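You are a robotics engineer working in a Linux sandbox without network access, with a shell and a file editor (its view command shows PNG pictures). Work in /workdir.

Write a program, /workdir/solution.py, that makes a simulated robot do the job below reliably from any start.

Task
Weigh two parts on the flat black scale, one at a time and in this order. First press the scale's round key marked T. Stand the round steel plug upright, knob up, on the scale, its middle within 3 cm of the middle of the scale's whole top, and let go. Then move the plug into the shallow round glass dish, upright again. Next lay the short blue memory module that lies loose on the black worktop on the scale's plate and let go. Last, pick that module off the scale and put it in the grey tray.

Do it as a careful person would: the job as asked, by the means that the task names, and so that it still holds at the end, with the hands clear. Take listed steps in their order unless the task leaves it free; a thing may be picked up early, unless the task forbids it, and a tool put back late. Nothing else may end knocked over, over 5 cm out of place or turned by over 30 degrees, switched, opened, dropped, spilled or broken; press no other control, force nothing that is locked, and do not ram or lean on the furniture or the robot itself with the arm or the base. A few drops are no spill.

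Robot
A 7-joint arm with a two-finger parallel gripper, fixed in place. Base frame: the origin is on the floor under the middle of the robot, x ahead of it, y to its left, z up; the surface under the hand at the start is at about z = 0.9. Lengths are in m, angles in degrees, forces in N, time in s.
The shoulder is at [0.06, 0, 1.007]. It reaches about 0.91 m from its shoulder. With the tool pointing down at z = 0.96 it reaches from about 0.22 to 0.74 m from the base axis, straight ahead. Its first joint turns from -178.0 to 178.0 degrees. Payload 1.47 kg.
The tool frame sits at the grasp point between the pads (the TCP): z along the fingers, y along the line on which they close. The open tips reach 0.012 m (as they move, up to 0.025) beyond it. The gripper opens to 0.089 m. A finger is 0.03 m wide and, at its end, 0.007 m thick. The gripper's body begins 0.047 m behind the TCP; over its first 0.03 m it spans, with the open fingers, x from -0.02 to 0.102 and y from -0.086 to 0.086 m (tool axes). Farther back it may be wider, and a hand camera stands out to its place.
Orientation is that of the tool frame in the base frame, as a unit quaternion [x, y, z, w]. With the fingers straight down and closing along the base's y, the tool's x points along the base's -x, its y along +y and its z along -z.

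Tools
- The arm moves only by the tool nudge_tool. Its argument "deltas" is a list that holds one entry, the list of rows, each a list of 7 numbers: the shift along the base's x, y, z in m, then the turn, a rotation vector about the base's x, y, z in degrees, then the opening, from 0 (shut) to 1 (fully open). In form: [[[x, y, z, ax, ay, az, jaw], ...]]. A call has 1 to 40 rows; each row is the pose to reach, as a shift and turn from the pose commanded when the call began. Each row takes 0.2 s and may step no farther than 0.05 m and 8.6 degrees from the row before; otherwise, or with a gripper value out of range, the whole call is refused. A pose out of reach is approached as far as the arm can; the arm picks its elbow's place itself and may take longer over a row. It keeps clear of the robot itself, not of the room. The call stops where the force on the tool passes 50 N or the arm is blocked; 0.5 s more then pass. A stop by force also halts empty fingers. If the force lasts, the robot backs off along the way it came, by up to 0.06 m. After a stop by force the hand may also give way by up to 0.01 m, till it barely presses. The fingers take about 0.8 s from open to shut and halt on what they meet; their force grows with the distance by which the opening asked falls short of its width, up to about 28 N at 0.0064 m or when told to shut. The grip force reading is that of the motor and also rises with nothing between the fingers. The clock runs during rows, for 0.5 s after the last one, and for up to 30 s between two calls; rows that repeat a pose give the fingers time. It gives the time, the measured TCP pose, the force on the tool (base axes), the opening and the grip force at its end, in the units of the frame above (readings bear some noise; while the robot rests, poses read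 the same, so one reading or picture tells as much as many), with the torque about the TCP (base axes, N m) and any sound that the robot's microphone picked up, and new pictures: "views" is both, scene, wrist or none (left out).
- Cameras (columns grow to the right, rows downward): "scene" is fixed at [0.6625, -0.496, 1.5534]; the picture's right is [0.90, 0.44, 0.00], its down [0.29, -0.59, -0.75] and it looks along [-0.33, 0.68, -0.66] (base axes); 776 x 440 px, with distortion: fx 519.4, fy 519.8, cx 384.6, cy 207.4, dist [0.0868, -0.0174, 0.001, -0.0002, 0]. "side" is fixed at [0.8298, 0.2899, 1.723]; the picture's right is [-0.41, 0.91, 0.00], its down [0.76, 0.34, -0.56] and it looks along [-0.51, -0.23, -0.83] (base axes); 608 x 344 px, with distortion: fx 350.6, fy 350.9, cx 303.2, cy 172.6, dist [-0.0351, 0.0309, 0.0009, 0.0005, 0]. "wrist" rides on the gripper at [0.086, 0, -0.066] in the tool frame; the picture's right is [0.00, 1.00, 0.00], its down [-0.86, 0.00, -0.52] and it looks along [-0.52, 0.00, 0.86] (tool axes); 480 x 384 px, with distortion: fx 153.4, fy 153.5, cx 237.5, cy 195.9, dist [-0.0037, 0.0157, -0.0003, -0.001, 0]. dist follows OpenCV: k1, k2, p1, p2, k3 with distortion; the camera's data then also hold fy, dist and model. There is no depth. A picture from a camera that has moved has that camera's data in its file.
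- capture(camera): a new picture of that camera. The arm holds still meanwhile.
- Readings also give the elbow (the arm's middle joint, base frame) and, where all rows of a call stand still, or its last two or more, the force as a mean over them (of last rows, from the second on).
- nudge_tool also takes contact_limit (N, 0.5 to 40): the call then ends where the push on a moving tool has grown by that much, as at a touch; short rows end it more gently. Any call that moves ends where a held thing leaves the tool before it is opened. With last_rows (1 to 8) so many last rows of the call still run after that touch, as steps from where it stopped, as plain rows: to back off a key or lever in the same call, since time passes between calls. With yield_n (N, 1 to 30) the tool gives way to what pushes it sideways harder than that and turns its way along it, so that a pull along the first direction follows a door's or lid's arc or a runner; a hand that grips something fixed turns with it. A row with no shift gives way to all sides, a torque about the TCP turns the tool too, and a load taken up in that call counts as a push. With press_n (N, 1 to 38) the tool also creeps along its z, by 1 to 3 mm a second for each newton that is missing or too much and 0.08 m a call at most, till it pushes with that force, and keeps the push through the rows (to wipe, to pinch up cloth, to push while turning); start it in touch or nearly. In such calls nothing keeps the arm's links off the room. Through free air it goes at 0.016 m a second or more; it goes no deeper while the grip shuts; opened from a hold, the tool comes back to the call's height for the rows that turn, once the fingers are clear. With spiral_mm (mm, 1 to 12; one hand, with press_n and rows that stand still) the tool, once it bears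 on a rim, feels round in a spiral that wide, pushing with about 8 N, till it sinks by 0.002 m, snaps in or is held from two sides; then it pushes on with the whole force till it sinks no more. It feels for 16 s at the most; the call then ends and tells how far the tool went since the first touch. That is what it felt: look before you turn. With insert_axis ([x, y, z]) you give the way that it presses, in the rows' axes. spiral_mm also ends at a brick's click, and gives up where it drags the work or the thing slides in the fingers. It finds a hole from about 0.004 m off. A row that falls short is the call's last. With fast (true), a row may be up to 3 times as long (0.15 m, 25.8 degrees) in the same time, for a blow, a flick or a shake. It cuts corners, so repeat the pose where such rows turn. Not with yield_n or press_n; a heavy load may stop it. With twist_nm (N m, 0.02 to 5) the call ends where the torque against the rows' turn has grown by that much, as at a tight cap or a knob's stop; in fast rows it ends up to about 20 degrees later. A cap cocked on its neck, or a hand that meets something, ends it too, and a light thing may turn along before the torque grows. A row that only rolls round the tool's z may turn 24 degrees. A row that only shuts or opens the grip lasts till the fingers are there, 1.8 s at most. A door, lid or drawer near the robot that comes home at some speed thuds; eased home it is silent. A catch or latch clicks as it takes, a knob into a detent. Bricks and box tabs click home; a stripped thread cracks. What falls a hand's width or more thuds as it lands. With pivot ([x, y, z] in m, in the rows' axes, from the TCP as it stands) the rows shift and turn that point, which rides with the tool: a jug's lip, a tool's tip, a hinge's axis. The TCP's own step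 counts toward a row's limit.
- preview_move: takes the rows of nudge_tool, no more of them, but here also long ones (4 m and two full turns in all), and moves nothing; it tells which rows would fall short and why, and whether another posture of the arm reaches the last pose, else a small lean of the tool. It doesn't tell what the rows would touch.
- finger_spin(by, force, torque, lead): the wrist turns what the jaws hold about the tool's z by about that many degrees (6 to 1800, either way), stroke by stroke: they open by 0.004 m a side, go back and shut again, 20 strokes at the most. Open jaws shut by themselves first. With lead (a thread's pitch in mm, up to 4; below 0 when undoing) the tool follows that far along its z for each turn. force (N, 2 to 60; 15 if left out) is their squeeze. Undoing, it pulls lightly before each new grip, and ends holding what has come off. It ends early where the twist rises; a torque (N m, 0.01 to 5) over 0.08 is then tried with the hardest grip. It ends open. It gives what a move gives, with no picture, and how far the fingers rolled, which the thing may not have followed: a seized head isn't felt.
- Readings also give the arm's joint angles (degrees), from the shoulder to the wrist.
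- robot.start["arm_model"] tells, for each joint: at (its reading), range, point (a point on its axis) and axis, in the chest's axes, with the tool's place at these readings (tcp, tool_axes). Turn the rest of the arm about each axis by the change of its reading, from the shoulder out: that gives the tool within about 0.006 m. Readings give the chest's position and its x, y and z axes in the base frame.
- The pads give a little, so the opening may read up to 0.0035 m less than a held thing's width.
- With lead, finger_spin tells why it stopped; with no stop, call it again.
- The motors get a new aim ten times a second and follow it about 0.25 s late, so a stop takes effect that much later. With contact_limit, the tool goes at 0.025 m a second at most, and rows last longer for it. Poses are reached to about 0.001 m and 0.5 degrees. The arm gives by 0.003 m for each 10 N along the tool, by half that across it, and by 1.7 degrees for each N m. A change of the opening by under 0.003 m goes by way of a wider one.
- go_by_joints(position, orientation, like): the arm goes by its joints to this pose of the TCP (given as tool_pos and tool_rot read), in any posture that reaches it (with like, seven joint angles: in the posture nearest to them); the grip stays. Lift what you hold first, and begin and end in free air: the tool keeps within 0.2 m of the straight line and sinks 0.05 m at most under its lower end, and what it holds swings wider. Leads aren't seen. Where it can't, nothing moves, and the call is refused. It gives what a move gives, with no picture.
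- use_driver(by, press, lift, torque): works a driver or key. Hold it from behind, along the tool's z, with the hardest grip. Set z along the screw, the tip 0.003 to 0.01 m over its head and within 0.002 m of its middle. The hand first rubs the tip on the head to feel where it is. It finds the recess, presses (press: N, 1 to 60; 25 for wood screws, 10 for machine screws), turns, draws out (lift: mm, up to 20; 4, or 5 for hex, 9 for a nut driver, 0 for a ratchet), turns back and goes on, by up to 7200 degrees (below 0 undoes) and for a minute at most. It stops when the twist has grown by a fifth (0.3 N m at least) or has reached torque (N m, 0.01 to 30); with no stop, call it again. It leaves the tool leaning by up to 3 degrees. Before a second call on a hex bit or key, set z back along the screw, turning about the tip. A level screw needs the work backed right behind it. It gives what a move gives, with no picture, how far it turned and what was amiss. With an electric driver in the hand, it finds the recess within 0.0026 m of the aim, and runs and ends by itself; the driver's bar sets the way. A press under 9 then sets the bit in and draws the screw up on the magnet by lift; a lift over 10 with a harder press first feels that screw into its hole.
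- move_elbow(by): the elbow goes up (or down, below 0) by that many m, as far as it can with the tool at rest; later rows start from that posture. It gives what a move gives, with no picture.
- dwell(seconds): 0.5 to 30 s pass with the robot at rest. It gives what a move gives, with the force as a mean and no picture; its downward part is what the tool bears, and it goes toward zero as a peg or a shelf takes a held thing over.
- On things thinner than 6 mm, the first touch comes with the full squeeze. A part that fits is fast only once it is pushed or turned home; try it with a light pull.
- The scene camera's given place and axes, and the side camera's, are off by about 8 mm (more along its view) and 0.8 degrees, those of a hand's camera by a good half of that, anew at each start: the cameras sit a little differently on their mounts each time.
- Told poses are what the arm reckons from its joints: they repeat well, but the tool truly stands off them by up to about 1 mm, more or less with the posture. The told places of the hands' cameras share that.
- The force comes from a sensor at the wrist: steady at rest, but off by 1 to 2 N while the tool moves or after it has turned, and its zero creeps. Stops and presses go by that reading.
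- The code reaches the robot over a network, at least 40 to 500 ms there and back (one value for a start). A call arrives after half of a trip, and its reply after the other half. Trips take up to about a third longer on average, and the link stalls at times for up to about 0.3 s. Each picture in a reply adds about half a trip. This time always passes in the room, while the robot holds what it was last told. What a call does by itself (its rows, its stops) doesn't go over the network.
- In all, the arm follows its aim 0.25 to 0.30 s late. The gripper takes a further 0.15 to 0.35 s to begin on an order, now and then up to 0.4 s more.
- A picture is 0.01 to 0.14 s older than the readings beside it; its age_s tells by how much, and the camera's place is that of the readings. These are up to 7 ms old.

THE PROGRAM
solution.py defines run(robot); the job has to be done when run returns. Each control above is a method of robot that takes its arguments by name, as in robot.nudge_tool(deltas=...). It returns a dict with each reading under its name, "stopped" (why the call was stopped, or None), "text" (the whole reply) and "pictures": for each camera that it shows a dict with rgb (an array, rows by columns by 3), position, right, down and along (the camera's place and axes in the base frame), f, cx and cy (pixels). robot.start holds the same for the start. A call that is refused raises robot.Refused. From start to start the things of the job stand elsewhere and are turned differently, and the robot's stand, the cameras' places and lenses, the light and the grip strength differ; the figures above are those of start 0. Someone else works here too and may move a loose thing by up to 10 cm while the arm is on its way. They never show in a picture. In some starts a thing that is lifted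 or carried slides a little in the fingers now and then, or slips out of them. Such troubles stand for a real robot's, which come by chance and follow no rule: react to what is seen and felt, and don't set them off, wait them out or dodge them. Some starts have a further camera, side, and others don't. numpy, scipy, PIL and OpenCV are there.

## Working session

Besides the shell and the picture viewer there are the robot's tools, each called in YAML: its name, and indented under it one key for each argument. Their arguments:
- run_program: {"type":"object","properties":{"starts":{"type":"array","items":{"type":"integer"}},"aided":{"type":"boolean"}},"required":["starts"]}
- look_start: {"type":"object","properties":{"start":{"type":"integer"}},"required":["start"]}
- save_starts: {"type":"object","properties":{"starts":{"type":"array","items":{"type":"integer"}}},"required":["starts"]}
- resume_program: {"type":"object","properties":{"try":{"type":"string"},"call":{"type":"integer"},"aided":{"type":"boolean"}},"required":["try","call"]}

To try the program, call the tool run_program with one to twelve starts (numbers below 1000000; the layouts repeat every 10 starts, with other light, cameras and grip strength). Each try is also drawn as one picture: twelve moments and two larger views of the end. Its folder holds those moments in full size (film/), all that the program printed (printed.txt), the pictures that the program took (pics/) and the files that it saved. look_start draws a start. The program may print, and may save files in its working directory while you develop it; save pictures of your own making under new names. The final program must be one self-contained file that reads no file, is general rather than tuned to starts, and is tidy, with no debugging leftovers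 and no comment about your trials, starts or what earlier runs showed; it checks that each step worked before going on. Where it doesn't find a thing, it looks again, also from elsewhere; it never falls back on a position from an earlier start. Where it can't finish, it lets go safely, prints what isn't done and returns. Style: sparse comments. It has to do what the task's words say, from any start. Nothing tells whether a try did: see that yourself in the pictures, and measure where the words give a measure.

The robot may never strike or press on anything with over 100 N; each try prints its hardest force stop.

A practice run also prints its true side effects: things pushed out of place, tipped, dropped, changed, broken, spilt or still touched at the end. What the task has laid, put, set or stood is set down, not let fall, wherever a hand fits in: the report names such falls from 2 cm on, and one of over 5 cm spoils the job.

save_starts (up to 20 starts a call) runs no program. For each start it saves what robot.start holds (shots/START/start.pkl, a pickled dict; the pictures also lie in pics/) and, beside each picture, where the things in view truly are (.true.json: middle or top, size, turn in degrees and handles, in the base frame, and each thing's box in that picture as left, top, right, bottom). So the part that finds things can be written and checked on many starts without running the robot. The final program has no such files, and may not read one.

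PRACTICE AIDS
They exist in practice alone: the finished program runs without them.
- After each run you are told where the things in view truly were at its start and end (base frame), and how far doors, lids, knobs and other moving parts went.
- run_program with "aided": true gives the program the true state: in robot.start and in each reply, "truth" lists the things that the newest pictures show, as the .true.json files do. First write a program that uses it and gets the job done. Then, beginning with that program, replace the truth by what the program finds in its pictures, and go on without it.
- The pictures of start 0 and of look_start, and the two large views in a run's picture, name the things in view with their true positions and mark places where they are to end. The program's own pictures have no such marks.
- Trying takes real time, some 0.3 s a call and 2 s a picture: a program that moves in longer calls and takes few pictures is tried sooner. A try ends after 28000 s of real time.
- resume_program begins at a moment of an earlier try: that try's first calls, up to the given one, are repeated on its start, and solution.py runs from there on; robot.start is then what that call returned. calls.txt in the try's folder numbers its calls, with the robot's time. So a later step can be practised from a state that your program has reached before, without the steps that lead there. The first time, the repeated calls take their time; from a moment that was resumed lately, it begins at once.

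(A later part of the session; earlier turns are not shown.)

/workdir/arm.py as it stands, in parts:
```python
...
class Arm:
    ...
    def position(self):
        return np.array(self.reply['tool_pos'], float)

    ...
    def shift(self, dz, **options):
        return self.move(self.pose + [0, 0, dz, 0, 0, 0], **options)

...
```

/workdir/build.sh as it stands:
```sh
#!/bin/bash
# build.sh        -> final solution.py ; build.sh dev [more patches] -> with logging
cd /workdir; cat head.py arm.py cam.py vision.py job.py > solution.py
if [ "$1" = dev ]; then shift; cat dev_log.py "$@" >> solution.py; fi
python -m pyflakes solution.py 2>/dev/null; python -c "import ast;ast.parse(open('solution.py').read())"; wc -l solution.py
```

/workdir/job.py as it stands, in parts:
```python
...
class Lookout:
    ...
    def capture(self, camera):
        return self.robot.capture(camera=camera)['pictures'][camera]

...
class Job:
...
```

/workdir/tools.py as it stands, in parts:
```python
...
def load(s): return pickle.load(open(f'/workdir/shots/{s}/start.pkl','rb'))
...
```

```bash
cd /workdir; cat runs/018_start0/log.txt; cat runs/018_start0/printed.txt
```

```text
[0] STEP get_ready
[17]   search scale [[0.542, -0.102]]
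[22]   find scale [ 0.541 -0.093  0.9  ] y43 s0.43 d9 err 3.6
[22]   find display [ 0.54  -0.093  0.9  ] y45 s0.57 d1 err 3.6
[26]   find display [ 0.539 -0.092  0.9  ] y45 s0.95 d3 err 4.9
[31]   find display [ 0.538 -0.096  0.9  ] y45 s0.99 d5 err 3.0
[35]   find display [ 0.539 -0.094  0.9  ] y45 s0.98 d2 err 2.9
[38]   find display [ 0.538 -0.094  0.9  ] y45 s0.97 d4 err 3.6
[38]   mount [-0.0005, -0.00185, -0.00605, -0.00585, -0.00166, -0.00794] 0.15
[38] STEP weigh_module
[42]   find scale [ 0.54  -0.095  0.9  ] y45 s0.61 d2 err 1.6
[42]   search tray [[0.476, 0.153]]
[46]   find tray [0.478 0.164 0.9  ] y146 s0.65 d11 err 2.8
[46]   search module [[0.592, 0.228]]
[52]   find module [0.595 0.233 0.903] y117 s0.46 d7 err 0.7 z0.905 t2
[57]   find module [0.595 0.233 0.902] y116 s0.55 d0 err 0.7 z0.905 t2
[57]   GRIP sides 0 0 116
[67]     stop stopped in row 19: the force [0.5919, 0.2311, 0.9284, 116.249, 0.096, 10.0576] tips [0.8989 0.9068]
[73]     stop stopped in row 5: the force  [0.5995, 0.2361, 0.9323, 116.6656, -0.0723, -10.1531] tips [0.9107 0.9028]
[80]     stop stopped in row 18: the force [0.5934, 0.2322, 0.9269, 116.5948, 0.0602, 4.4838] tips [0.8996 0.9031]
[81]     grasp 0.0301
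[88] DROP [  0.601   0.123   0.967 110.35    0.      2.662]
[94]   find scale [ 0.54  -0.095  0.9  ] y45 s0.54 d0 err 1.6
[98]   find tray [0.479 0.164 0.9  ] y146 s0.66 d1 err 3.6
[100]   find module [0.632 0.154 0.903] y307 s0.64 d43 err 1.6 z0.904 t173
[102]   find module [0.631 0.155 0.903] y307 s0.62 d1 err 1.9 z0.904 t173
[107]   find module [0.631 0.154 0.902] y307 s0.64 d1 err 1.4 z0.904 t173
[107]   GRIP sides 0 0 127
[116]     stop stopped in row 13: the force [0.628, 0.1519, 0.9322, 126.4059, 0.0102, 10.1615] tips [0.9027 0.9106]
[124]     stop stopped in row 17: the force [0.6346, 0.1572, 0.9282, 126.6992, -0.1909, -9.8466] tips [0.9065 0.8988]
[130]     stop stopped in row 19: the force [0.6329, 0.1557, 0.9263, 126.8164, -0.049, -5.0259] tips [0.9027 0.8988]
[132]     grasp 0.0301
[143]     stop stopped in row 19: the force [0.6134, -0.0213, 0.9444, 77.8206, 0.144, 0.1784] tips [0.9185 0.9186]
[152]   find module [ 0.614 -0.021  0.918] y258 s0.66 d1 err 1.5 z0.920 t180
[154]   find scale [ 0.54  -0.095  0.9  ] y45 s0.56 d0 err 1.6
[154] STEP store_module
[158]   find tray [0.479 0.164 0.9  ] y146 s0.66 d0 err 3.6
[161]   find module [ 0.613 -0.021  0.918] y258 s0.64 d0 err 1.3 z0.920 t180
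[166]   find module [ 0.613 -0.021  0.918] y258 s0.67 d0 err 1.3 z0.920 t180
[166]   GRIP sides 0 0 78
[175]     stop stopped in row 17: the force [0.6091, -0.0198, 0.9462, 78.1131, -0.0398, 9.7801] tips [0.9168 0.9245]
[181]     stop stopped in row 11: the force [0.6176, -0.0218, 0.9461, 77.874, 0.1877, -9.4464] tips [0.9242 0.9168]
[187]     stop stopped in row 15: the force [0.6132, -0.0204, 0.9427, 77.9087, -0.271, -0.5174] tips [0.9175 0.9171]
[189]     grasp 0.0301
[198] DROP [  0.536   0.078   0.967 147.144   0.     -1.052]
[204]   find tray [0.479 0.164 0.9  ] y146 s0.63 d0 err 3.6
[206]   find module [0.556 0.065 0.918] y314 s0.37 d24 err 0.6 z0.919 t149
[210]   find module [0.543 0.075 0.918] y324 s0.36 d16 err 16.8 z0.919 t149
[210]   GRIP sides 0 -0.014 144
[235]     grasp 0.0301
[247]     stop stopped in row 23: the force [0.6099, -0.0343, 0.9399, 77.9815, 0.3055, 0.1952] tips [0.914  0.9141]
[258]   find tray [0.479 0.164 0.9  ] y146 s0.67 d0 err 3.6
[261]   find module [ 0.612 -0.032  0.903] y78 s0.46 d4 err 3.5 z0.902 t180
[266]   find module [ 0.61  -0.03   0.902] y258 s0.58 d3 err 1.5 z0.902 t180
[266]   GRIP sides 0 0 78
[274]     stop stopped in row 7: the force  [0.6061, -0.029, 0.9359, 77.8853, -0.3106, 9.8395] tips [0.9064 0.9141]
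[278]     stop stopped in row 2: the force  [0.6146, -0.0312, 0.9443, 77.4035, 0.3703, -9.263] tips [0.9222 0.915 ]
[286]     stop stopped in row 27: the force [0.609, -0.0295, 0.9332, 77.6599, 0.0523, -0.4834] tips [0.908  0.9076]
[286] MISS there was no room for the fingers beside the module stopped in row 27: the force on the tool changed by as much as was asked; the commanded pose now lies on the row's line, as far along as the tool got [ 0.609  -0.0295  0.9332] 0.0376
[293]   find tray [0.478 0.165 0.9  ] y146 s0.65 d1 err 3.6
[295]   find module [ 0.612 -0.032  0.903] y78 s0.47 d3 err 3.5 z0.902 t180
[300]   find module [ 0.609 -0.03   0.902] y258 s0.58 d3 err 0.8 z0.902 t180
[300]   GRIP ends 90 0 168
[308]     stop stopped in row 12: the force [0.6098, -0.0319, 0.9377, 167.5932, -0.1785, 4.8245] tips [0.9163 0.9233]
[317]     stop stopped in row 23: the force [0.6093, -0.0288, 0.9305, 167.8167, 0.0672, -4.9519] tips [0.9162 0.909 ]
[323]     stop stopped in row 14: the force [0.6094, -0.0299, 0.934, 167.4841, 0.0, 0.0] tips [0.9164 0.9164]
[323] MISS there was no room for the fingers beside the module stopped in row 14: the force on the tool changed by as much as was asked; the commanded pose now lies on the row's line, as far along as the tool got [ 0.6094 -0.0299  0.934 ] 0.0768
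[333]   find module [ 0.609 -0.03   0.902] y258 s0.57 d0 err 0.8 z0.902 t180
[333]   DRAG [ 0.609 -0.03   0.902]
[346]     stop stopped in row 19: the force [0.6094, -0.0311, 0.9275, 135.5888, -0.0433, 0.1061] tips [0.9019 0.9019]
[358]   find tray [0.479 0.164 0.9  ] y146 s0.65 d1 
[361]   find module [ 0.589 -0.051  0.903] y257 s0.51 d29 
[363]   find module [ 0.589 -0.052  0.903] y256 s0.47 d1 
[368]   find module [ 0.589 -0.051  0.902] y257 s0.60 d1 
[368]   GRIP sides 0 0.014 77
[379]     stop stopped in row 21: the force [0.588, -0.036, 0.9283, 76.9722, -0.1375, 9.7825] tips [0.8989 0.9066]
[386]     stop stopped in row 11: the force [0.5969, -0.0382, 0.9283, 76.8827, 0.1452, -9.7885] tips [0.9066 0.8989]
[391]     stop stopped in row 15: the force [0.5928, -0.0374, 0.9244, 76.7649, -0.0711, -0.0898] tips [0.8991 0.899 ]
[393]     grasp 0.0301
[404]   find tray [0.476 0.16  0.9  ] y146 s0.52 d5 err 2.0
[415]     stop stopped in row 20: the force [0.4295, 0.1914, 0.9291, 146.6453, 0.2195, 0.0658] tips [0.9032 0.9033]
[423]   find module [0.442 0.185 0.903] y327 s0.58 d14 err 2.4 z0.906 t180
[425]   find tray [0.479 0.164 0.9  ] y146 s0.66 d5 err 3.6
[425] STEP weigh_module
[428]   find scale [ 0.58  -0.213  0.9  ] y48 s0.41 d125 err 3.6
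[431]   find scale [ 0.585 -0.218  0.9  ] y48 s0.65 d7 err 4.8
[436]   find tray [0.478 0.165 0.9  ] y146 s0.67 d1 err 3.6
[437]   find module [0.442 0.185 0.903] y327 s0.57 d1 err 1.9 z0.906 t180
[442]   find module [0.442 0.185 0.902] y327 s0.56 d1 err 2.0 z0.906 t180
[442]   GRIP sides 0 0 147
[452]     stop stopped in row 14: the force [0.439, 0.1811, 0.9322, 146.7318, 0.0224, 9.9513] tips [0.9028 0.9106]
[458]     stop stopped in row 9: the force  [0.4434, 0.1884, 0.932, 146.7414, 0.0871, -9.9187] tips [0.9103 0.9026]
[464]     stop stopped in row 16: the force [0.4422, 0.185, 0.9288, 147.1175, 0.0198, -0.4721] tips [0.9036 0.9033]
[465]     grasp 0.0301
[473] DROP [ 0.559 -0.006  0.967 93.32   0.    -2.483]
[480]   find scale [ 0.585 -0.218  0.9  ] y48 s0.66 d0 err 4.8
[484]   find tray [0.478 0.164 0.9  ] y146 s0.66 d1 err 3.6
[487]   find module [ 0.561 -0.005  0.903] y95 s0.46 d2 err 3.0 z0.902 t180
[491]   find module [ 0.558 -0.004  0.902] y275 s0.60 d3 err 1.6 z0.902 t180
[491]   GRIP sides 0 0 95
[502]     stop stopped in row 20: the force [0.5537, -0.0052, 0.9283, 94.9067, -0.303, 9.9981] tips [0.8988 0.9066]
[508]     stop stopped in row 11: the force [0.563, -0.0036, 0.9281, 94.8926, 0.1418, -9.9912] tips [0.9064 0.8986]
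[514]     stop stopped in row 13: the force [0.5584, -0.0045, 0.9245, 94.9439, 0.0, 0.0] tips [0.8992 0.8992]
[516]     grasp 0.0301
[525]     stop stopped in row 13: the force [0.6554, -0.1413, 0.947, 66.7444, 0.0, -0.0] tips [0.9212 0.9212]
[534]   find module [ 0.656 -0.14   0.918] y247 s0.58 d2 err 2.4 z0.923 t178
[536]   find scale [ 0.584 -0.218  0.9  ] y47 s0.69 d1 err 3.8
```

View /workdir/runs/018_start0/film.png

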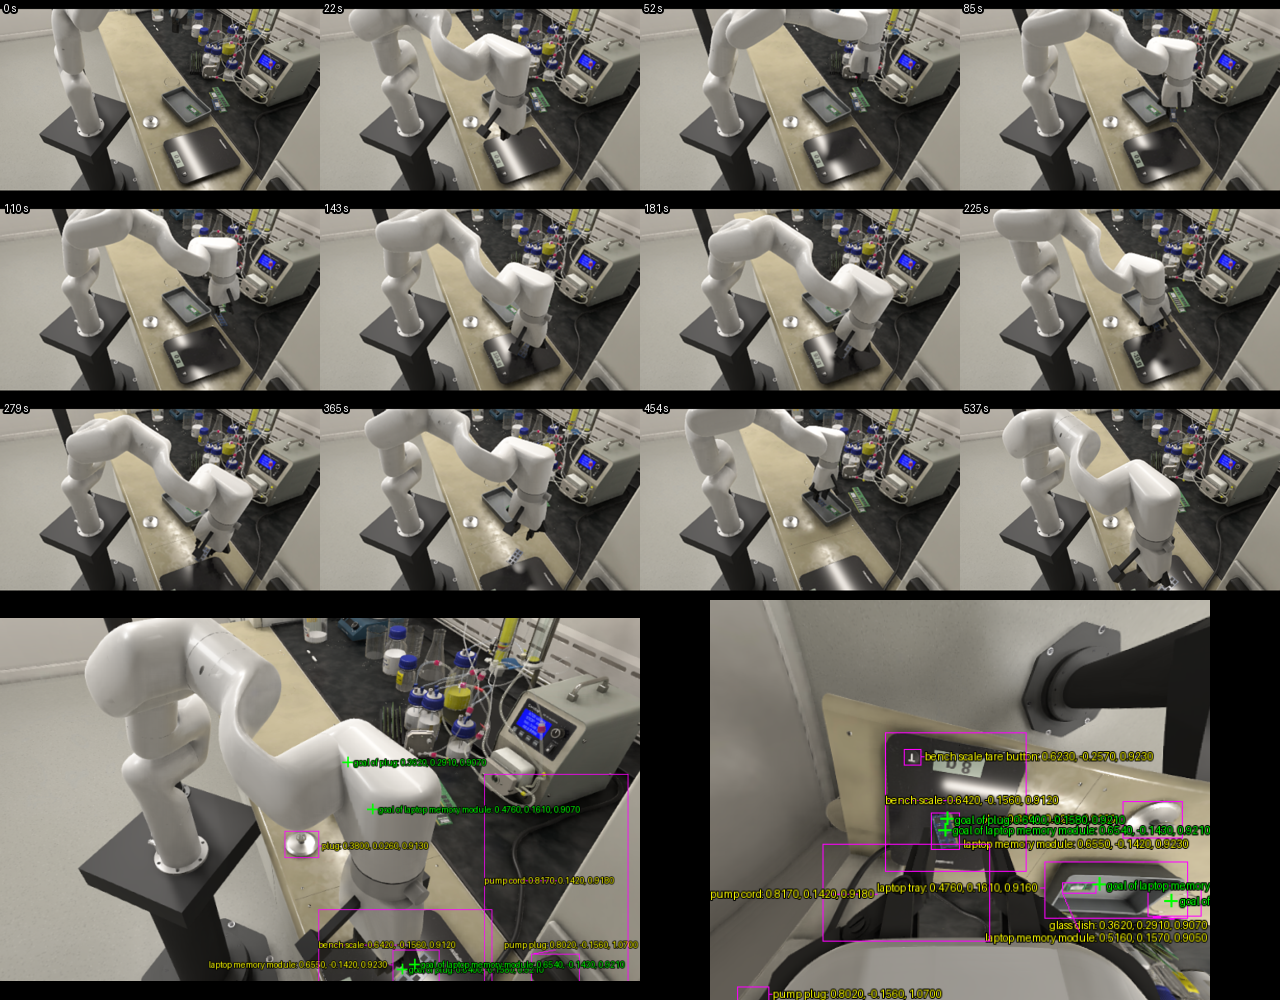

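```bash
cd /workdir; awk '$2>205 && $2<256' runs/018_start0/calls.txt | cut -c1-220; for s in 10 3 14; do echo == $s; grep -v "find display" runs/018_start$s/log.txt | cut -c1-150 | grep -E "STEP|GRIP|DROP|SLIP|MISS|find scale|find tray|grasp|stop" | sed 's/stopped in row//; s/: the force//' | tail -75; done
```

```text
97 206.5 s nudge_tool
98 208.2 s nudge_tool
99 209.7 s nudge_tool
100 213.3 s nudge_tool
101 215.4 s nudge_tool
102 224.0 s nudge_tool
103 224.9 s nudge_tool
104 226.4 s nudge_tool
105 227.6 s nudge_tool
106 229.5 s nudge_tool
107 230.4 s nudge_tool
108 231.6 s nudge_tool
109 233.2 s nudge_tool
110 234.7 s nudge_tool
111 236.3 s nudge_tool
112 237.2 s nudge_tool
113 240.2 s nudge_tool
114 241.9 s nudge_tool
115 247.2 s nudge_tool
116 248.2 s nudge_tool
117 249.5 s nudge_tool
118 251.1 s nudge_tool
119 252.2 s nudge_tool
120 253.6 s nudge_tool
121 255.1 s nudge_tool
== 10
[93]   find tray [0.478 0.164 0.9  ] y146 s0.62 d4 err 2.8
[100]   GRIP sides 0 0 84
[105]     stop  8  [0.5891, 0.1145, 0.9594, 84.3497, 0.4086, 9.8507] tips [0.9299 0.9376]
[122]     stop  21 [0.597, 0.1127, 0.9281, 84.2873, -0.2324, -9.9967] tips [0.9064 0.8986]
[131]     stop  26 [0.5923, 0.1139, 0.9242, 83.8381, -0.0087, 0.1618] tips [0.8988 0.8989]
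[132]     grasp 0.0295
[143]     stop  21 [0.6136, -0.0213, 0.943, 78.2322, 0.1612, 0.0166] tips [0.9171 0.9172]
[154]   find scale [ 0.541 -0.095  0.9  ] y46 s0.58 d1 err 0.8
[154] STEP store_module
[158]   find tray [0.475 0.166 0.9  ] y146 s0.63 d4 err 2.8
[165]   GRIP sides 0 0 78
[174]     stop  18 [0.6092, -0.0213, 0.946, 77.39, -0.1914, 9.8513] tips [0.9165 0.9243]
[181]     stop  10 [0.6174, -0.023, 0.946, 77.4553, 0.114, -9.9481] tips [0.9243 0.9165]
[187]     stop  16 [0.6142, -0.0229, 0.9423, 77.4986, -0.0894, 0.0717] tips [0.9169 0.917 ]
[188]     grasp 0.03
[195] SLIP [ 0.6136 -0.0216  0.9671] 0.018
[201]   find tray [0.476 0.166 0.9  ] y146 s0.64 d1 err 3.6
[208]   GRIP sides 0 0 122
[218]     stop  18 [0.6153, -0.0206, 0.946, 122.1357, 0.0096, 9.7066] tips [0.9167 0.9242]
[224]     stop  11 [0.6229, -0.0168, 0.9457, 122.1349, -0.0202, -9.4514] tips [0.9238 0.9165]
[230]     stop  16 [0.6191, -0.0183, 0.9424, 122.1024, 0.0213, -0.5121] tips [0.9172 0.9168]
[231]     grasp 0.03
[240] DROP [  0.568   0.037   0.967 117.277   0.     -6.524]
[246]   find tray [0.476 0.166 0.9  ] y146 s0.63 d0 err 3.6
[252]   GRIP sides 0 0 117
[261]     stop  18 [0.562, 0.0326, 0.9461, 117.3208, 0.2501, 9.9581] tips [0.9166 0.9244]
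[268]     stop  11 [0.5699, 0.0368, 0.946, 117.0886, 0.0263, -9.935] tips [0.9243 0.9166]
[274]     stop  16 [0.566, 0.0351, 0.9422, 117.2278, 0.0, 0.0] tips [0.9169 0.9169]
[275]     grasp 0.03
[286]     stop  20 [0.6125, -0.0201, 0.9433, 78.0712, -0.4112, 0.0385] tips [0.9174 0.9174]
[296]   find tray [0.475 0.166 0.9  ] y146 s0.64 d1 err 2.8
[304]   GRIP sides 0 0 78
[313]     stop  18 [0.609, -0.0188, 0.946, 78.1927, -0.1224, 9.8598] tips [0.9166 0.9243]
[319]     stop  10 [0.6171, -0.0202, 0.9461, 78.2951, 0.2752, -9.8372] tips [0.9243 0.9166]
[325]     stop  16 [0.6132, -0.0198, 0.9423, 78.2322, 0.0889, -0.0723] tips [0.917  0.9169]
[327]     grasp 0.03
[337]   find tray [0.473 0.162 0.9  ] y146 s0.51 d4 err 2.0
[348]     stop  17 [0.4378, 0.1853, 0.9292, 146.3929, -0.0331, 0.1097] tips [0.9033 0.9034]
[357]   find tray [0.476 0.166 0.9  ] y146 s0.64 d5 err 3.6
[357] STEP weigh_module
[360]   find scale [ 0.541 -0.096  0.9  ] y46 s0.59 d1 err 0.7
[364]   find tray [0.475 0.166 0.9  ] y146 s0.62 d1 err 2.8
[370]   GRIP sides 0 0 146
[380]     stop  14 [0.4355, 0.1823, 0.9318, 146.2615, -0.0186, 9.9494] tips [0.9024 0.9101]
[386]     stop  10 [0.4404, 0.1896, 0.9318, 146.6234, -0.0018, -9.5875] tips [0.91   0.9025]
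[391]     stop  14 [0.4373, 0.186, 0.9282, 146.1735, -0.0429, -0.2525] tips [0.9029 0.9027]
[393]     grasp 0.03
[400] DROP [  0.521   0.06    0.967 103.652   0.     -1.13 ]
[406]   find scale [ 0.541 -0.096  0.9  ] y46 s0.59 d0 err 0.7
[410]   find tray [0.475 0.165 0.9  ] y147 s0.63 d1 err 3.6
[416]   GRIP sides 0 0.014 107
[426]     stop  19 [0.5166, 0.0534, 0.9281, 107.3631, 0.2794, 9.8862] tips [0.8986 0.9063]
[432]     stop  10 [0.5243, 0.0561, 0.928, 107.2082, -0.2174, -9.5693] tips [0.9061 0.8987]
[438]     stop  16 [0.5198, 0.055, 0.9246, 107.246, 0.0437, -0.2525] tips [0.8993 0.8991]
[440]     grasp 0.0295
[445]     stop  3  [0.617, -0.0084, 0.968, 77.3375, 0.0716, 0.0894] tips [0.9421 0.9422]
[445] MISS the module found no level place  3 on the tool changed by as much as was asked; the commanded pose now lies on the
[450]     stop  8  [0.5188, 0.0564, 0.9499, 107.6588, 0.0428, -0.2527] tips [0.9242 0.924 ]
[457]   find scale [ 0.541 -0.095  0.9  ] y46 s0.57 d1 err 0.8
[461]   find tray [0.475 0.165 0.9  ] y147 s0.64 d0 err 3.6
[467]   GRIP sides 0 0 115
[478]     stop  21 [0.5171, 0.0366, 0.9282, 115.7054, -0.2441, 9.8799] tips [0.8987 0.9064]
[484]     stop  9  [0.525, 0.0401, 0.9281, 115.443, 0.1695, -9.9381] tips [0.9064 0.8986]
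[490]     stop  14 [0.5221, 0.0378, 0.9243, 115.5763, -0.1581, 0.0359] tips [0.8989 0.8989]
[491]     grasp 0.0295
[506]   find scale [ 0.612 -0.16   0.9  ] y54 s0.69 d96 err 14.3
[508]   find scale [ 0.612 -0.16   0.9  ] y53 s0.60 d0 err 14.3
[513]   find tray [0.474 0.166 0.9  ] y147 s0.63 d1 err 2.8
[519]   GRIP sides 0 0 148
[531]     stop  20 [0.5257, 0.0155, 0.9282, 148.178, 0.1167, 10.0553] tips [0.8987 0.9065]
[537]     stop  9  [0.5293, 0.0232, 0.9281, 147.9627, -0.0506, -9.7991] tips [0.9063 0.8987]
[542]     stop  14 [0.5285, 0.0195, 0.9244, 148.5655, 0.1103, 0.031] tips [0.899 0.899]
[544]     grasp 0.03
[556]     stop  19 [0.6745, -0.0773, 0.9431, 73.1668, -0.0683, -0.092] tips [0.9173 0.9172]
[567]   find scale [ 0.612 -0.16   0.9  ] y53 s0.62 d0 err 14.3
== 3
[0] STEP get_ready
[22]   find scale [ 0.608 -0.028  0.9  ] y45 s0.70 d6 err 3.5
[38] STEP weigh_module
[41]   find scale [ 0.611 -0.026  0.9  ] y45 s0.69 d4 err 0.7
[46]   find tray [0.517 0.215 0.9  ] y135 s0.62 d8 err 4.1
[57]   GRIP sides 0 0 116
[70]     stop  24 [0.6636, 0.3006, 0.9268, 116.1607, -0.0094, 9.9921] tips [0.8973 0.9052]
[76]     stop  8  [0.6683, 0.3022, 0.9283, 116.0874, 0.0338, -3.0862] tips [0.904  0.9016]
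[82]     stop  19 [0.6651, 0.301, 0.9252, 116.0936, -0.1781, 4.6158] tips [0.8978 0.9015]
[84]     grasp 0.03
[91] DROP [  0.675   0.184   0.967 118.31    0.      2.914]
[97]   find scale [ 0.611 -0.027  0.9  ] y45 s0.70 d1 err 1.6
[101]   find tray [0.521 0.219 0.9  ] y135 s0.63 d6 err 5.0
[108]   GRIP sides 0 0 120
[122]     stop  36 [0.6707, 0.1773, 0.9269, 120.0276, -0.0276, 9.9178] tips [0.8975 0.9052]
[129]     stop  11 [0.6789, 0.1814, 0.9267, 119.5249, 0.1541, -9.6027] tips [0.9048 0.8974]
[135]     grasp 0.0297
[147]     stop  20 [0.6845, 0.0464, 0.9418, 84.4087, 0.0079, -0.1618] tips [0.916  0.9159]
[159]   find scale [ 0.611 -0.026  0.9  ] y45 s0.72 d1 err 0.7
[159] STEP store_module
[164]   find tray [0.52  0.218 0.9  ] y134 s0.63 d1 err 4.1
[170]   GRIP sides 0 0 84
[181]     stop  20 [0.6802, 0.0475, 0.9448, 84.0679, -0.0947, 9.6639] tips [0.9155 0.9229]
[187]     stop  11 [0.6885, 0.0467, 0.9449, 84.4686, -0.0165, -9.7436] tips [0.9231 0.9156]
[193]     stop  15 [0.6836, 0.0469, 0.9414, 84.0, 0.1619, 0.0085] tips [0.916 0.916]
[194]     grasp 0.03
[203] DROP [  0.586   0.138   0.967 133.692   0.     -5.738]
[209]   find tray [0.52  0.219 0.9  ] y134 s0.59 d1 err 4.0
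[215]   GRIP sides 0 0 138
[228]     stop  33 [0.5927, 0.1205, 0.9273, 138.6124, 0.0696, 10.2045] tips [0.8978 0.9057]
[235]     stop  10 [0.5984, 0.1271, 0.9272, 138.0881, -0.2126, -10.0369] tips [0.9055 0.8977]
[241]     grasp 0.03
[256]   find tray [0.519 0.219 0.9  ] y134 s0.63 d1 err 4.1
[262]   GRIP sides 0 0.014 136
[274]     stop  23 [0.5949, 0.1092, 0.927, 136.157, -0.1913, 9.6966] tips [0.8976 0.9052]
[280]     stop  11 [0.6018, 0.1159, 0.927, 136.3003, 0.1151, -9.8399] tips [0.9053 0.8976]
[286]     stop  15 [0.5978, 0.1127, 0.9232, 136.3122, 0.0853, -0.2128] tips [0.8979 0.8978]
[288]     grasp 0.03
[299] SLIP [0.6867 0.0611 0.9452] 0.0168
[306]   find tray [0.519 0.219 0.9  ] y134 s0.63 d0 err 4.1
[313]   GRIP sides 0 0 86
[325]     stop  32 [0.6815, 0.0453, 0.9373, 85.7017, -0.119, 9.6507] tips [0.9079 0.9155]
[329]     stop  2  [0.6908, 0.0465, 0.9447, 85.7653, -0.0548, -9.5024] tips [0.9229 0.9154]
[336]     stop  16 [0.6851, 0.0461, 0.9412, 85.7039, 0.0122, -0.3239] tips [0.916  0.9157]
[337]     grasp 0.03
[346] SLIP [0.5199 0.2191 0.9676] 0.018
[352]   find tray [0.519 0.22  0.9  ] y134 s0.64 d1 err 4.0
[353] STEP weigh_module
[356]   find scale [ 0.672 -0.113  0.9  ] y55 s0.82 d106 err 19.1
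[360]   find scale [ 0.671 -0.112  0.9  ] y54 s0.70 d1 err 17.7
[365]   find tray [0.519 0.219 0.9  ] y134 s0.63 d1 err 4.1
[371]   GRIP sides 0 0 131
[382]     stop  25 [0.5238, 0.2071, 0.9332, 130.7716, 0.0844, 10.0054] tips [0.9037 0.9116]
[389]     stop  14 [0.5301, 0.2139, 0.9311, 130.6336, 0.0802, -10.0665] tips [0.9095 0.9016]
[395]     stop  17 [0.5277, 0.211, 0.9284, 130.7129, -0.0381, -2.6644] tips [0.904  0.9019]
[396]     grasp 0.03
[404] DROP [  0.621   0.104   0.967 127.638   0.      2.443]
[411]   find scale [ 0.671 -0.112  0.9  ] y54 s0.70 d0 err 17.7
[415]   find tray [0.519 0.22  0.9  ] y135 s0.64 d1 err 4.0
[422]   GRIP sides 0 0 123
[433]     stop  23 [0.6178, 0.1044, 0.9274, 122.669, -0.2116, 9.9539] tips [0.8979 0.9057]
[439]     stop  10 [0.6259, 0.1084, 0.9267, 123.0778, 0.1674, -9.6963] tips [0.9049 0.8973]
[445]     stop  15 [0.622, 0.1063, 0.9235, 123.1257, -0.1849, -0.6216] tips [0.8983 0.8979]
[447]     grasp 0.03
[458]     stop  20 [0.7317, -0.0285, 0.942, 77.4986, 0.0176, -0.1611] tips [0.9162 0.9161]
[470]   find scale [ 0.671 -0.112  0.9  ] y54 s0.70 d0 err 17.7
== 14
[0] STEP get_ready
[19]   find scale [ 0.577 -0.133  0.9  ] y45 s0.72 d4 err 2.1
[34] STEP weigh_module
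[37]   find scale [ 0.575 -0.131  0.9  ] y45 s0.65 d3 err 0.7
[42]   find tray [0.495 0.124 0.9  ] y154 s0.63 d1 err 3.2
[52]   GRIP sides 0 0 116
[63]     stop  22 [0.6266, 0.1945, 0.9273, 116.2388, 0.2166, 9.8638] tips [0.8978 0.9055]
[68]     stop  4  [0.6341, 0.1992, 0.9312, 116.3875, -0.3271, -9.9205] tips [0.9094 0.9017]
[74]     stop  18 [0.6284, 0.1963, 0.9256, 116.3446, -0.0706, 4.6776] tips [0.8982 0.9019]
[75]     grasp 0.03
[81] DROP [ 0.616  0.088  0.967 95.155  0.    -0.951]
[87]   find scale [ 0.575 -0.131  0.9  ] y46 s0.63 d0 err 0.7
[91]   find tray [0.497 0.128 0.9  ] y154 s0.66 d4 err 1.4
[96]   GRIP ends 66 0 161
[108]     stop  23 [0.6182, 0.0866, 0.9169, 161.2309, -0.1261, 4.2772] tips [0.8979 0.9047]
[113]     stop  5  [0.618, 0.089, 0.9209, 161.3471, 0.2164, -4.1465] tips [0.9084 0.9019]
[119]     stop  19 [0.6184, 0.0875, 0.9158, 161.2243, 0.0971, 2.2239] tips [0.8986 0.9021]
[122]     grasp 0.0631
[133]   find scale [ 0.575 -0.13   0.9  ] y45 s0.68 d1 err 1.6
[136]   find tray [0.492 0.13  0.9  ] y154 s0.67 d5 err 2.8
[143]   GRIP sides 0 -0.014 104
[153]     stop  23 [0.6151, 0.0815, 0.9271, 104.3709, -0.2317, 9.8413] tips [0.8977 0.9053]
[159]     stop  10 [0.623, 0.0846, 0.9274, 104.7738, 0.1059, -9.9143] tips [0.9057 0.898 ]
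[165]     stop  16 [0.6192, 0.0824, 0.9235, 104.2199, 0.0, 0.0] tips [0.8982 0.8982]
[166]     grasp 0.03
[176]     stop  21 [0.6458, -0.0704, 0.9422, 75.046, 0.1185, 0.3425] tips [0.9162 0.9165]
[187]   find scale [ 0.575 -0.131  0.9  ] y45 s0.64 d1 err 0.7
[187] STEP store_module
[191]   find tray [0.491 0.13  0.9  ] y154 s0.64 d1 err 2.2
[197]   GRIP sides 0 0 74
[206]     stop  20 [0.6454, -0.0568, 0.9451, 73.7898, -0.3178, 9.7063] tips [0.9157 0.9232]
[212]     stop  10 [0.6541, -0.0589, 0.9451, 74.1908, 0.1696, -9.4766] tips [0.9232 0.9158]
[218]     stop  16 [0.6498, -0.0577, 0.9413, 74.1522, -0.0691, -0.0914] tips [0.916  0.9159]
[219]     grasp 0.03
[228] DROP [  0.552   0.056   0.967 134.589   0.      3.714]
[234]   find tray [0.491 0.13  0.9  ] y154 s0.64 d0 err 2.2
[238] STEP weigh_module
[241]   find scale [ 0.576 -0.131  0.9  ] y46 s0.62 d1 err 0.8
[245]   find tray [0.489 0.126 0.9  ] y155 s0.64 d4 err 2.2
[250]   GRIP sides 0 0 156
[256]     stop  7  [0.5207, 0.0685, 0.9589, 155.8882, 0.0307, 9.748] tips [0.9295 0.9371]
[264]     stop  24 [0.5247, 0.0767, 0.9508, 155.8768, -0.1663, -9.6602] tips [0.929  0.9214]
[270]     stop  15 [0.5227, 0.072, 0.9549, 155.6271, 0.2089, -0.424] tips [0.9297 0.9293]
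[270] MISS there was no room for the fingers beside the module  15 on the tool changed by as much as was asked; the commanded
[277]   find scale [ 0.575 -0.131  0.9  ] y45 s0.65 d1 err 0.7
[280]   find tray [0.489 0.126 0.9  ] y155 s0.64 d0 err 2.2
[286]   GRIP ends 90 0 246
[301]     stop  22 [0.5262, 0.0763, 0.9233, 245.9185, 19.8469, 5.0303] tips [0.898 0.905]
[306]     stop  4  [0.5234, 0.0773, 0.9272, 245.7646, 20.1798, -4.7182] tips [0.9086 0.9021]
[313]     stop  18 [0.5257, 0.0772, 0.9223, 245.9866, 19.8503, 2.245] tips [0.899  0.9021]
[320]     grasp 0.0704
[328] DROP [  0.561   0.013   0.965 179.439  20.      2.438]
[336]   find scale [ 0.578 -0.136  0.9  ] y36 s0.64 d6 err 17.7
[340]   find tray [0.544 0.079 0.9  ] y111 s0.51 d72 err 2.0
[342]   find tray [0.545 0.076 0.9  ] y112 s0.66 d3 err 1.4
[347]   GRIP sides 0 0.026 95
[357]     stop  16 [0.5369, 0.0534, 0.9311, 94.8154, -0.1486, 9.9984] tips [0.9016 0.9094]
[363]     stop  11 [0.5458, 0.0546, 0.9311, 95.2017, -0.0403, -9.8217] tips [0.9094 0.9017]
[368]     stop  15 [0.5416, 0.0532, 0.9276, 95.1903, 0.0847, 0.0773] tips [0.9022 0.9023]
[370]     grasp 0.03
[380]     stop  21 [0.6687, -0.0498, 0.9421, 72.7542, -0.0923, 0.068] tips [0.9162 0.9163]
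[392]   find scale [ 0.578 -0.136  0.9  ] y36 s0.60 d0 err 17.7
```

```bash
cd /workdir
ls runs/018_start10/film runs/018_start3/film runs/018_start14/film; awk '$2>436 && $2<452' runs/018_start10/calls.txt;  awk '$2>488 && $2<507' runs/018_start10/calls.txt; sed -n '/^\[491\]/,/^\[508\]/p' runs/018_start10/log.txt; sed -n '/^\[122\]/,/^\[136\]/p' runs/018_start14/log.txt; cat dev_resume.py dev_try.py dev_trace.py; python - <<'E'
import json
for t in json.load(open('/workdir/shots/0/pics/000_scene.true.json')) if False else []: print(t)
import glob
f=glob.glob('/workdir/shots/0/**/*scene.true.json',recursive=True)[0]
d=json.load(open(f))
for t in (d if isinstance(d,list) else d['things']):
    if 'scale' in t['name'] or 'tray' in t['name']: print(t)
E
```

```text
runs/018_start10/film:
00_0s.png
01_22s.png
02_48s.png
03_81s.png
04_105s.png
05_143s.png
06_181s.png
07_225s.png
08_280s.png
09_370s.png
10_461s.png
11_568s.png

runs/018_start14/film:
00_0s.png
01_22s.png
02_42s.png
03_68s.png
04_91s.png
05_115s.png
06_136s.png
07_176s.png
08_221s.png
09_280s.png
10_330s.png
11_392s.png

runs/018_start3/film:
00_0s.png
01_22s.png
02_52s.png
03_76s.png
04_101s.png
05_129s.png
06_163s.png
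07_203s.png
08_254s.png
09_302s.png
10_385s.png
11_470s.png
214 438.3 s nudge_tool
215 439.6 s nudge_tool
216 441.1 s nudge_tool
217 442.0 s nudge_tool
218 443.8 s nudge_tool
219 445.0 s nudge_tool
220 445.9 s nudge_tool
221 447.8 s nudge_tool
222 450.0 s nudge_tool
223 450.9 s nudge_tool
242 489.6 s nudge_tool
243 491.2 s nudge_tool
244 492.7 s nudge_tool
245 493.6 s nudge_tool
246 495.5 s nudge_tool
247 496.4 s nudge_tool
248 498.3 s nudge_tool
249 499.2 s nudge_tool
250 500.6 s nudge_tool
251 502.1 s nudge_tool
252 503.0 s nudge_tool
253 505.5 s nudge_tool
[491]     grasp 0.0295
[506]   find scale [ 0.612 -0.16   0.9  ] y54 s0.69 d96 err 14.3
[508]   find scale [ 0.612 -0.16   0.9  ] y53 s0.60 d0 err 14.3
[122]     grasp 0.0631
[133]   find scale [ 0.575 -0.13   0.9  ] y45 s0.68 d1 err 1.6
[136]   find tray [0.492 0.13  0.9  ] y154 s0.67 d5 err 2.8

def run(robot):
    job=Job(robot); _R[0]=job
    job.eyes.mount=np.array(MOUNT); job.along_bench=135
    job.eyes.last.update(scale=np.array([.576,-.06,.9]),module=np.array([.65,.018,.9]),tray=np.array([.425,.241,.9]))
    job.arm.release(.038)
    for st in STEPS:
        e=job.attempt(getattr(job,st)); print(st,e)
        if e: break

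def run(robot):
    job=Job(robot); _R[0]=job; arm=job.arm
    def mod():
        r=robot.capture(camera='wrist')
        return [(t['centre'],t['yaw']) for t in r.get('truth',[]) if t['name']=='laptop memory module' and t['size'][2]>.0025]
    c,yaw=mod()[0]; c=np.array(c); print(c,yaw)
    for extra in (.001,.003):
        y=lined_up(c,yaw+90)
        arm.move(tips_at(c,.945,y,0),width=0)
        h=arm.pose[2]-.042
        arm.lower(h,h-.008); print('tips',arm.tips())
        arm.shift(-extra); print(arm.reply['force'])
        d=-heading(yaw)*np.sign(heading(yaw)@heading(45))*.02
        print(arm.move(arm.pose+np.r_[d,0,0,0],step=.002,contact_limit=12),arm.reply['force'])
        arm.shift(.012,step=.004); arm.move(pose_at(c+.07*heading(azimuth(c)+100),.985,azimuth(c)+100))
        c,yaw=mod()[0]; c=np.array(c); print(c,yaw)

class _Spy:
    def __init__(s,r): s._r=r
    def __getattr__(s,k):
        a=getattr(s._r,k)
        if k not in('nudge_tool','dwell'): return a
        def f(**kw):
            r=a(**kw); _log('      ',k,np.round(kw['deltas'][0][-1],4).tolist() if k=='nudge_tool' else '',r['tool_pos'],r['tool_rot'],r['opening'],r['stopped']); return r
        return f
_run0=run
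def run(robot): _run0(_Spy(robot))
{'name': 'bench scale tare button', 'centre': [0.579, -0.135, 0.919], 'handles': [[0.579, -0.135, 0.921]], 'moves': 'slides', 'axis': [0.0, 0.0, -1.0], 'now': -0.0, 'shut_open': [0.0, 0.002], 'box': [440, 393, 454, 407]}
{'name': 'bench scale pan', 'top': [0.614, -0.023, 0.918], 'size': [0.146, 0.14], 'yaw': -45.0}
{'name': 'laptop tray', 'centre': [0.476, 0.162, 0.916], 'size': [0.19, 0.124, 0.032], 'yaw': 146.0, 'tilt': 0, 'foot_top_z': [0.9, 0.932], 'box': [391, 186, 512, 286]}
```

```bash
cd /workdir; cat > dev_try.py <<'E'

def run(robot):
    job=Job(robot); _R[0]=job; arm=job.arm; arm.width=.018
    def mod(cam='wrist'):
        r=robot.capture(camera=cam)
        print(arm.position.round(3),arm.opening,np.round(r['force'],1),np.round(r['moment'],3),[(t['name'][:11],t['centre'],t['yaw'],t['tilt']) for t in r.get('truth',[]) if t['name']=='bench scale' or t['name']=='laptop memory module' and t['size'][2]>.0025])
    mod()
    for dz in (.009,.010,.023):
        arm.shift(dz,step=.003); mod()
    mod('scene')
E
./build.sh dev dev_try.py
```

```text
1018 solution.py
```

resume_program:
  try: "018_start10"
  call: 243
  aided: true

```text
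start 10: the program crashed; ended at 491 s after 1 calls; force stops 0; side effects: laptop memory is still touched; picture: runs/019_start10/film.png
truly, at the start (base frame, m): bench scale tare button middle [0.579, -0.135, 0.919], slid to -0.0 (shut 0.0, open 0.002); plug middle [0.38, 0.026, 0.913], turned -108.0 degrees; bench scale pan top [0.614, -0.022, 0.918], turned -45.0 degrees; glass dish middle [0.362, 0.291, 0.907], turned 13.0 degrees; laptop memory module middle [0.596, 0.233, 0.905], turned 117.0 degrees; laptop tray middle [0.476, 0.162, 0.916], turned 146.0 degrees; bench scale middle [0.601, -0.035, 0.909], turned -45.0 degrees; pump plug middle [0.802, -0.155, 1.07], turned -45.0 degrees; laptop memory module middle [0.516, 0.158, 0.905], turned 153.0 degrees
truly, at the end (base frame, m): plug middle [0.38, 0.026, 0.913], turned -108.0 degrees; bench scale pan top [0.615, -0.023, 0.918], turned -45.0 degrees; glass dish middle [0.362, 0.291, 0.907], turned 13.0 degrees; laptop memory module middle [0.524, 0.035, 0.919], turned 116.0 degrees; laptop tray middle [0.472, 0.164, 0.916], turned 147.0 degrees; bench scale middle [0.602, -0.035, 0.909], turned -45.0 degrees; laptop memory module middle [0.512, 0.16, 0.905], turned 154.0 degrees; memory module middle [0.591, 0.255, 0.902], turned -54.0 degrees; memory module middle [0.598, 0.297, 0.901], turned -54.0 degrees; pump cord middle [0.813, 0.146, 0.918]; thick silicone tubing middle [0.688, 0.308, 0.969]; pump rotor middle [0.716, 0.341, 0.961], turned to -0.0 degrees (shut 0.0, open 360.0); thick silicone tubing middle [0.761, 0.295, 1.023]; white tube clamp middle [0.719, 0.339, 0.988], turned to -0.0 degrees (shut 0.0, open 60.0); pump plug middle [0.802, -0.155, 1.07], turned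 -45.0 degrees; flow cell middle [0.527, 0.418, 0.943], turned -66.0 degrees
truly, parts that move: bench scale tare button slides from 0 (shut) to 2 (open) mm: -0 at the start, -0 to -0 on the way, -0 at the end; white tube clamp turns from 0 (shut) to 60 (open) degrees: -0 at the start, -0 to -0 on the way, -0 at the end; pump rotor turns from 0 (shut) to 360 (open) degrees: -0 at the start, -0 to -0 on the way, -0 at the end; tube clamp catch slides from 0 (shut) to 5 (open) mm: -0 at the start, -0 to -0 on the way, -0 at the end; run key slides from 0 (shut) to 2 (open) mm: -0 at the start, -0 to -0 on the way, -0 at the end
Traceback (most recent call last):
  File "solution.py", line 1015, in run
    mod()
    ~~~^^
  File "solution.py", line 1014, in mod
    print(arm.position.round(3),arm.opening,np.round(r['force'],1),np.round(r['moment'],3),[(t['name'][:11],t['centre'],t['yaw'],t['tilt']) for t in r.get('truth',[]) if t['name']=='bench scale' or t['name']=='laptop memory module' and t['size'][2]>.0025])
                                                     ~^^^^^^^^^
KeyError: 'force'
```

```bash
cd /workdir; cat > dev_try.py <<'E'

def run(robot):
    job=Job(robot); _R[0]=job; arm=job.arm; arm.width=.018
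    def mod(cam='wrist'):
        r=robot.capture(camera=cam)
        print(arm.position.round(3),arm.opening,arm.reply.get('force'),[(t['name'][:11],t.get('centre'),t.get('yaw'),t.get('tilt')) for t in r.get('truth',[]) if t['name']=='bench scale' or t['name']=='laptop memory module' and t['size'][2]>.0025])
    mod()
    for dz in (.009,.010,.023):
        arm.shift(dz,step=.003); mod()
    mod('scene')
E
./build.sh dev dev_try.py
```

```text
1018 solution.py
```

resume_program:
  try: "018_start10"
  call: 243
  aided: true

```text
start 10: the program ran to its end; ended at 498 s after 8 calls; force stops 0; side effects: scale was pushed out of place; laptop memory is still touched; picture: runs/020_start10/film.png
truly, at the start (base frame, m): bench scale tare button middle [0.579, -0.135, 0.919], slid to -0.0 (shut 0.0, open 0.002); plug middle [0.38, 0.026, 0.913], turned -108.0 degrees; bench scale pan top [0.614, -0.022, 0.918], turned -45.0 degrees; glass dish middle [0.362, 0.291, 0.907], turned 13.0 degrees; laptop memory module middle [0.596, 0.233, 0.905], turned 117.0 degrees; laptop tray middle [0.476, 0.162, 0.916], turned 146.0 degrees; bench scale middle [0.601, -0.035, 0.909], turned -45.0 degrees; pump plug middle [0.802, -0.155, 1.07], turned -45.0 degrees; laptop memory module middle [0.516, 0.158, 0.905], turned 153.0 degrees
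truly, at the end (base frame, m): plug middle [0.38, 0.026, 0.913], turned -108.0 degrees; bench scale pan top [0.62, -0.027, 0.933], turned -46.0 degrees; glass dish middle [0.362, 0.291, 0.907], turned 13.0 degrees; laptop memory module middle [0.523, 0.035, 0.959], turned 116.0 degrees; laptop tray middle [0.472, 0.164, 0.916], turned 147.0 degrees; bench scale middle [0.606, -0.039, 0.924], turned -46.0 degrees; laptop memory module middle [0.512, 0.16, 0.905], turned 154.0 degrees; memory module middle [0.591, 0.255, 0.902], turned -54.0 degrees; memory module middle [0.598, 0.297, 0.901], turned -54.0 degrees; pump cord middle [0.813, 0.146, 0.918]; thick silicone tubing middle [0.688, 0.308, 0.969]; pump plug middle [0.802, -0.155, 1.07], turned -45.0 degrees; thick silicone tubing middle [0.761, 0.295, 1.023]; pump rotor middle [0.716, 0.341, 0.961], turned to -0.0 degrees (shut 0.0, open 360.0); white tube clamp middle [0.719, 0.339, 0.988], turned to -0.0 degrees (shut 0.0, open 60.0); tube clamp catch middle [0.689, 0.382, 0.977], slid to -0.0 (shut 0.0, open 0.005)
truly, parts that move: bench scale tare button slides from 0 (shut) to 2 (open) mm: -0 at the start, -0 to -0 on the way, -0 at the end; pump rotor turns from 0 (shut) to 360 (open) degrees: -0 at the start, -0 to -0 on the way, -0 at the end; white tube clamp turns from 0 (shut) to 60 (open) degrees: -0 at the start, -0 to -0 on the way, -0 at the end; tube clamp catch slides from 0 (shut) to 5 (open) mm: -0 at the start, -0 to -0 on the way, -0 at the end
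[0.522 0.038 0.925] 0.0295 [0.2, -0.2, 1.9] [('laptop memo', [0.524, 0.035, 0.919], 116.0, 31), ('bench scale', [0.602, -0.035, 0.909], -45.0, 0)]
[0.522 0.038 0.933] 0.0295 [-0.1, 0.0, -2.1] [('laptop memo', [0.523, 0.035, 0.926], 116.0, 31), ('bench scale', [0.603, -0.036, 0.911], -45.0, 2)]
[0.522 0.039 0.943] 0.0295 [-0.9, -0.1, -2.0] [('laptop memo', [0.523, 0.036, 0.937], 116.0, 31), ('bench scale', [0.604, -0.037, 0.915], -46.0, 6)]
[0.522 0.038 0.966] 0.0295 [-0.2, 0.1, -2.0] [('laptop memo', [0.523, 0.035, 0.96], 116.0, 31), ('bench scale', [0.606, -0.039, 0.924], -46.0, 13)]
[0.522 0.038 0.966] 0.0295 [-0.2, 0.1, -2.0] [('laptop memo', [0.523, 0.035, 0.959], 116.0, 31), ('bench scale', [0.606, -0.039, 0.924], -46.0, 13)]
```

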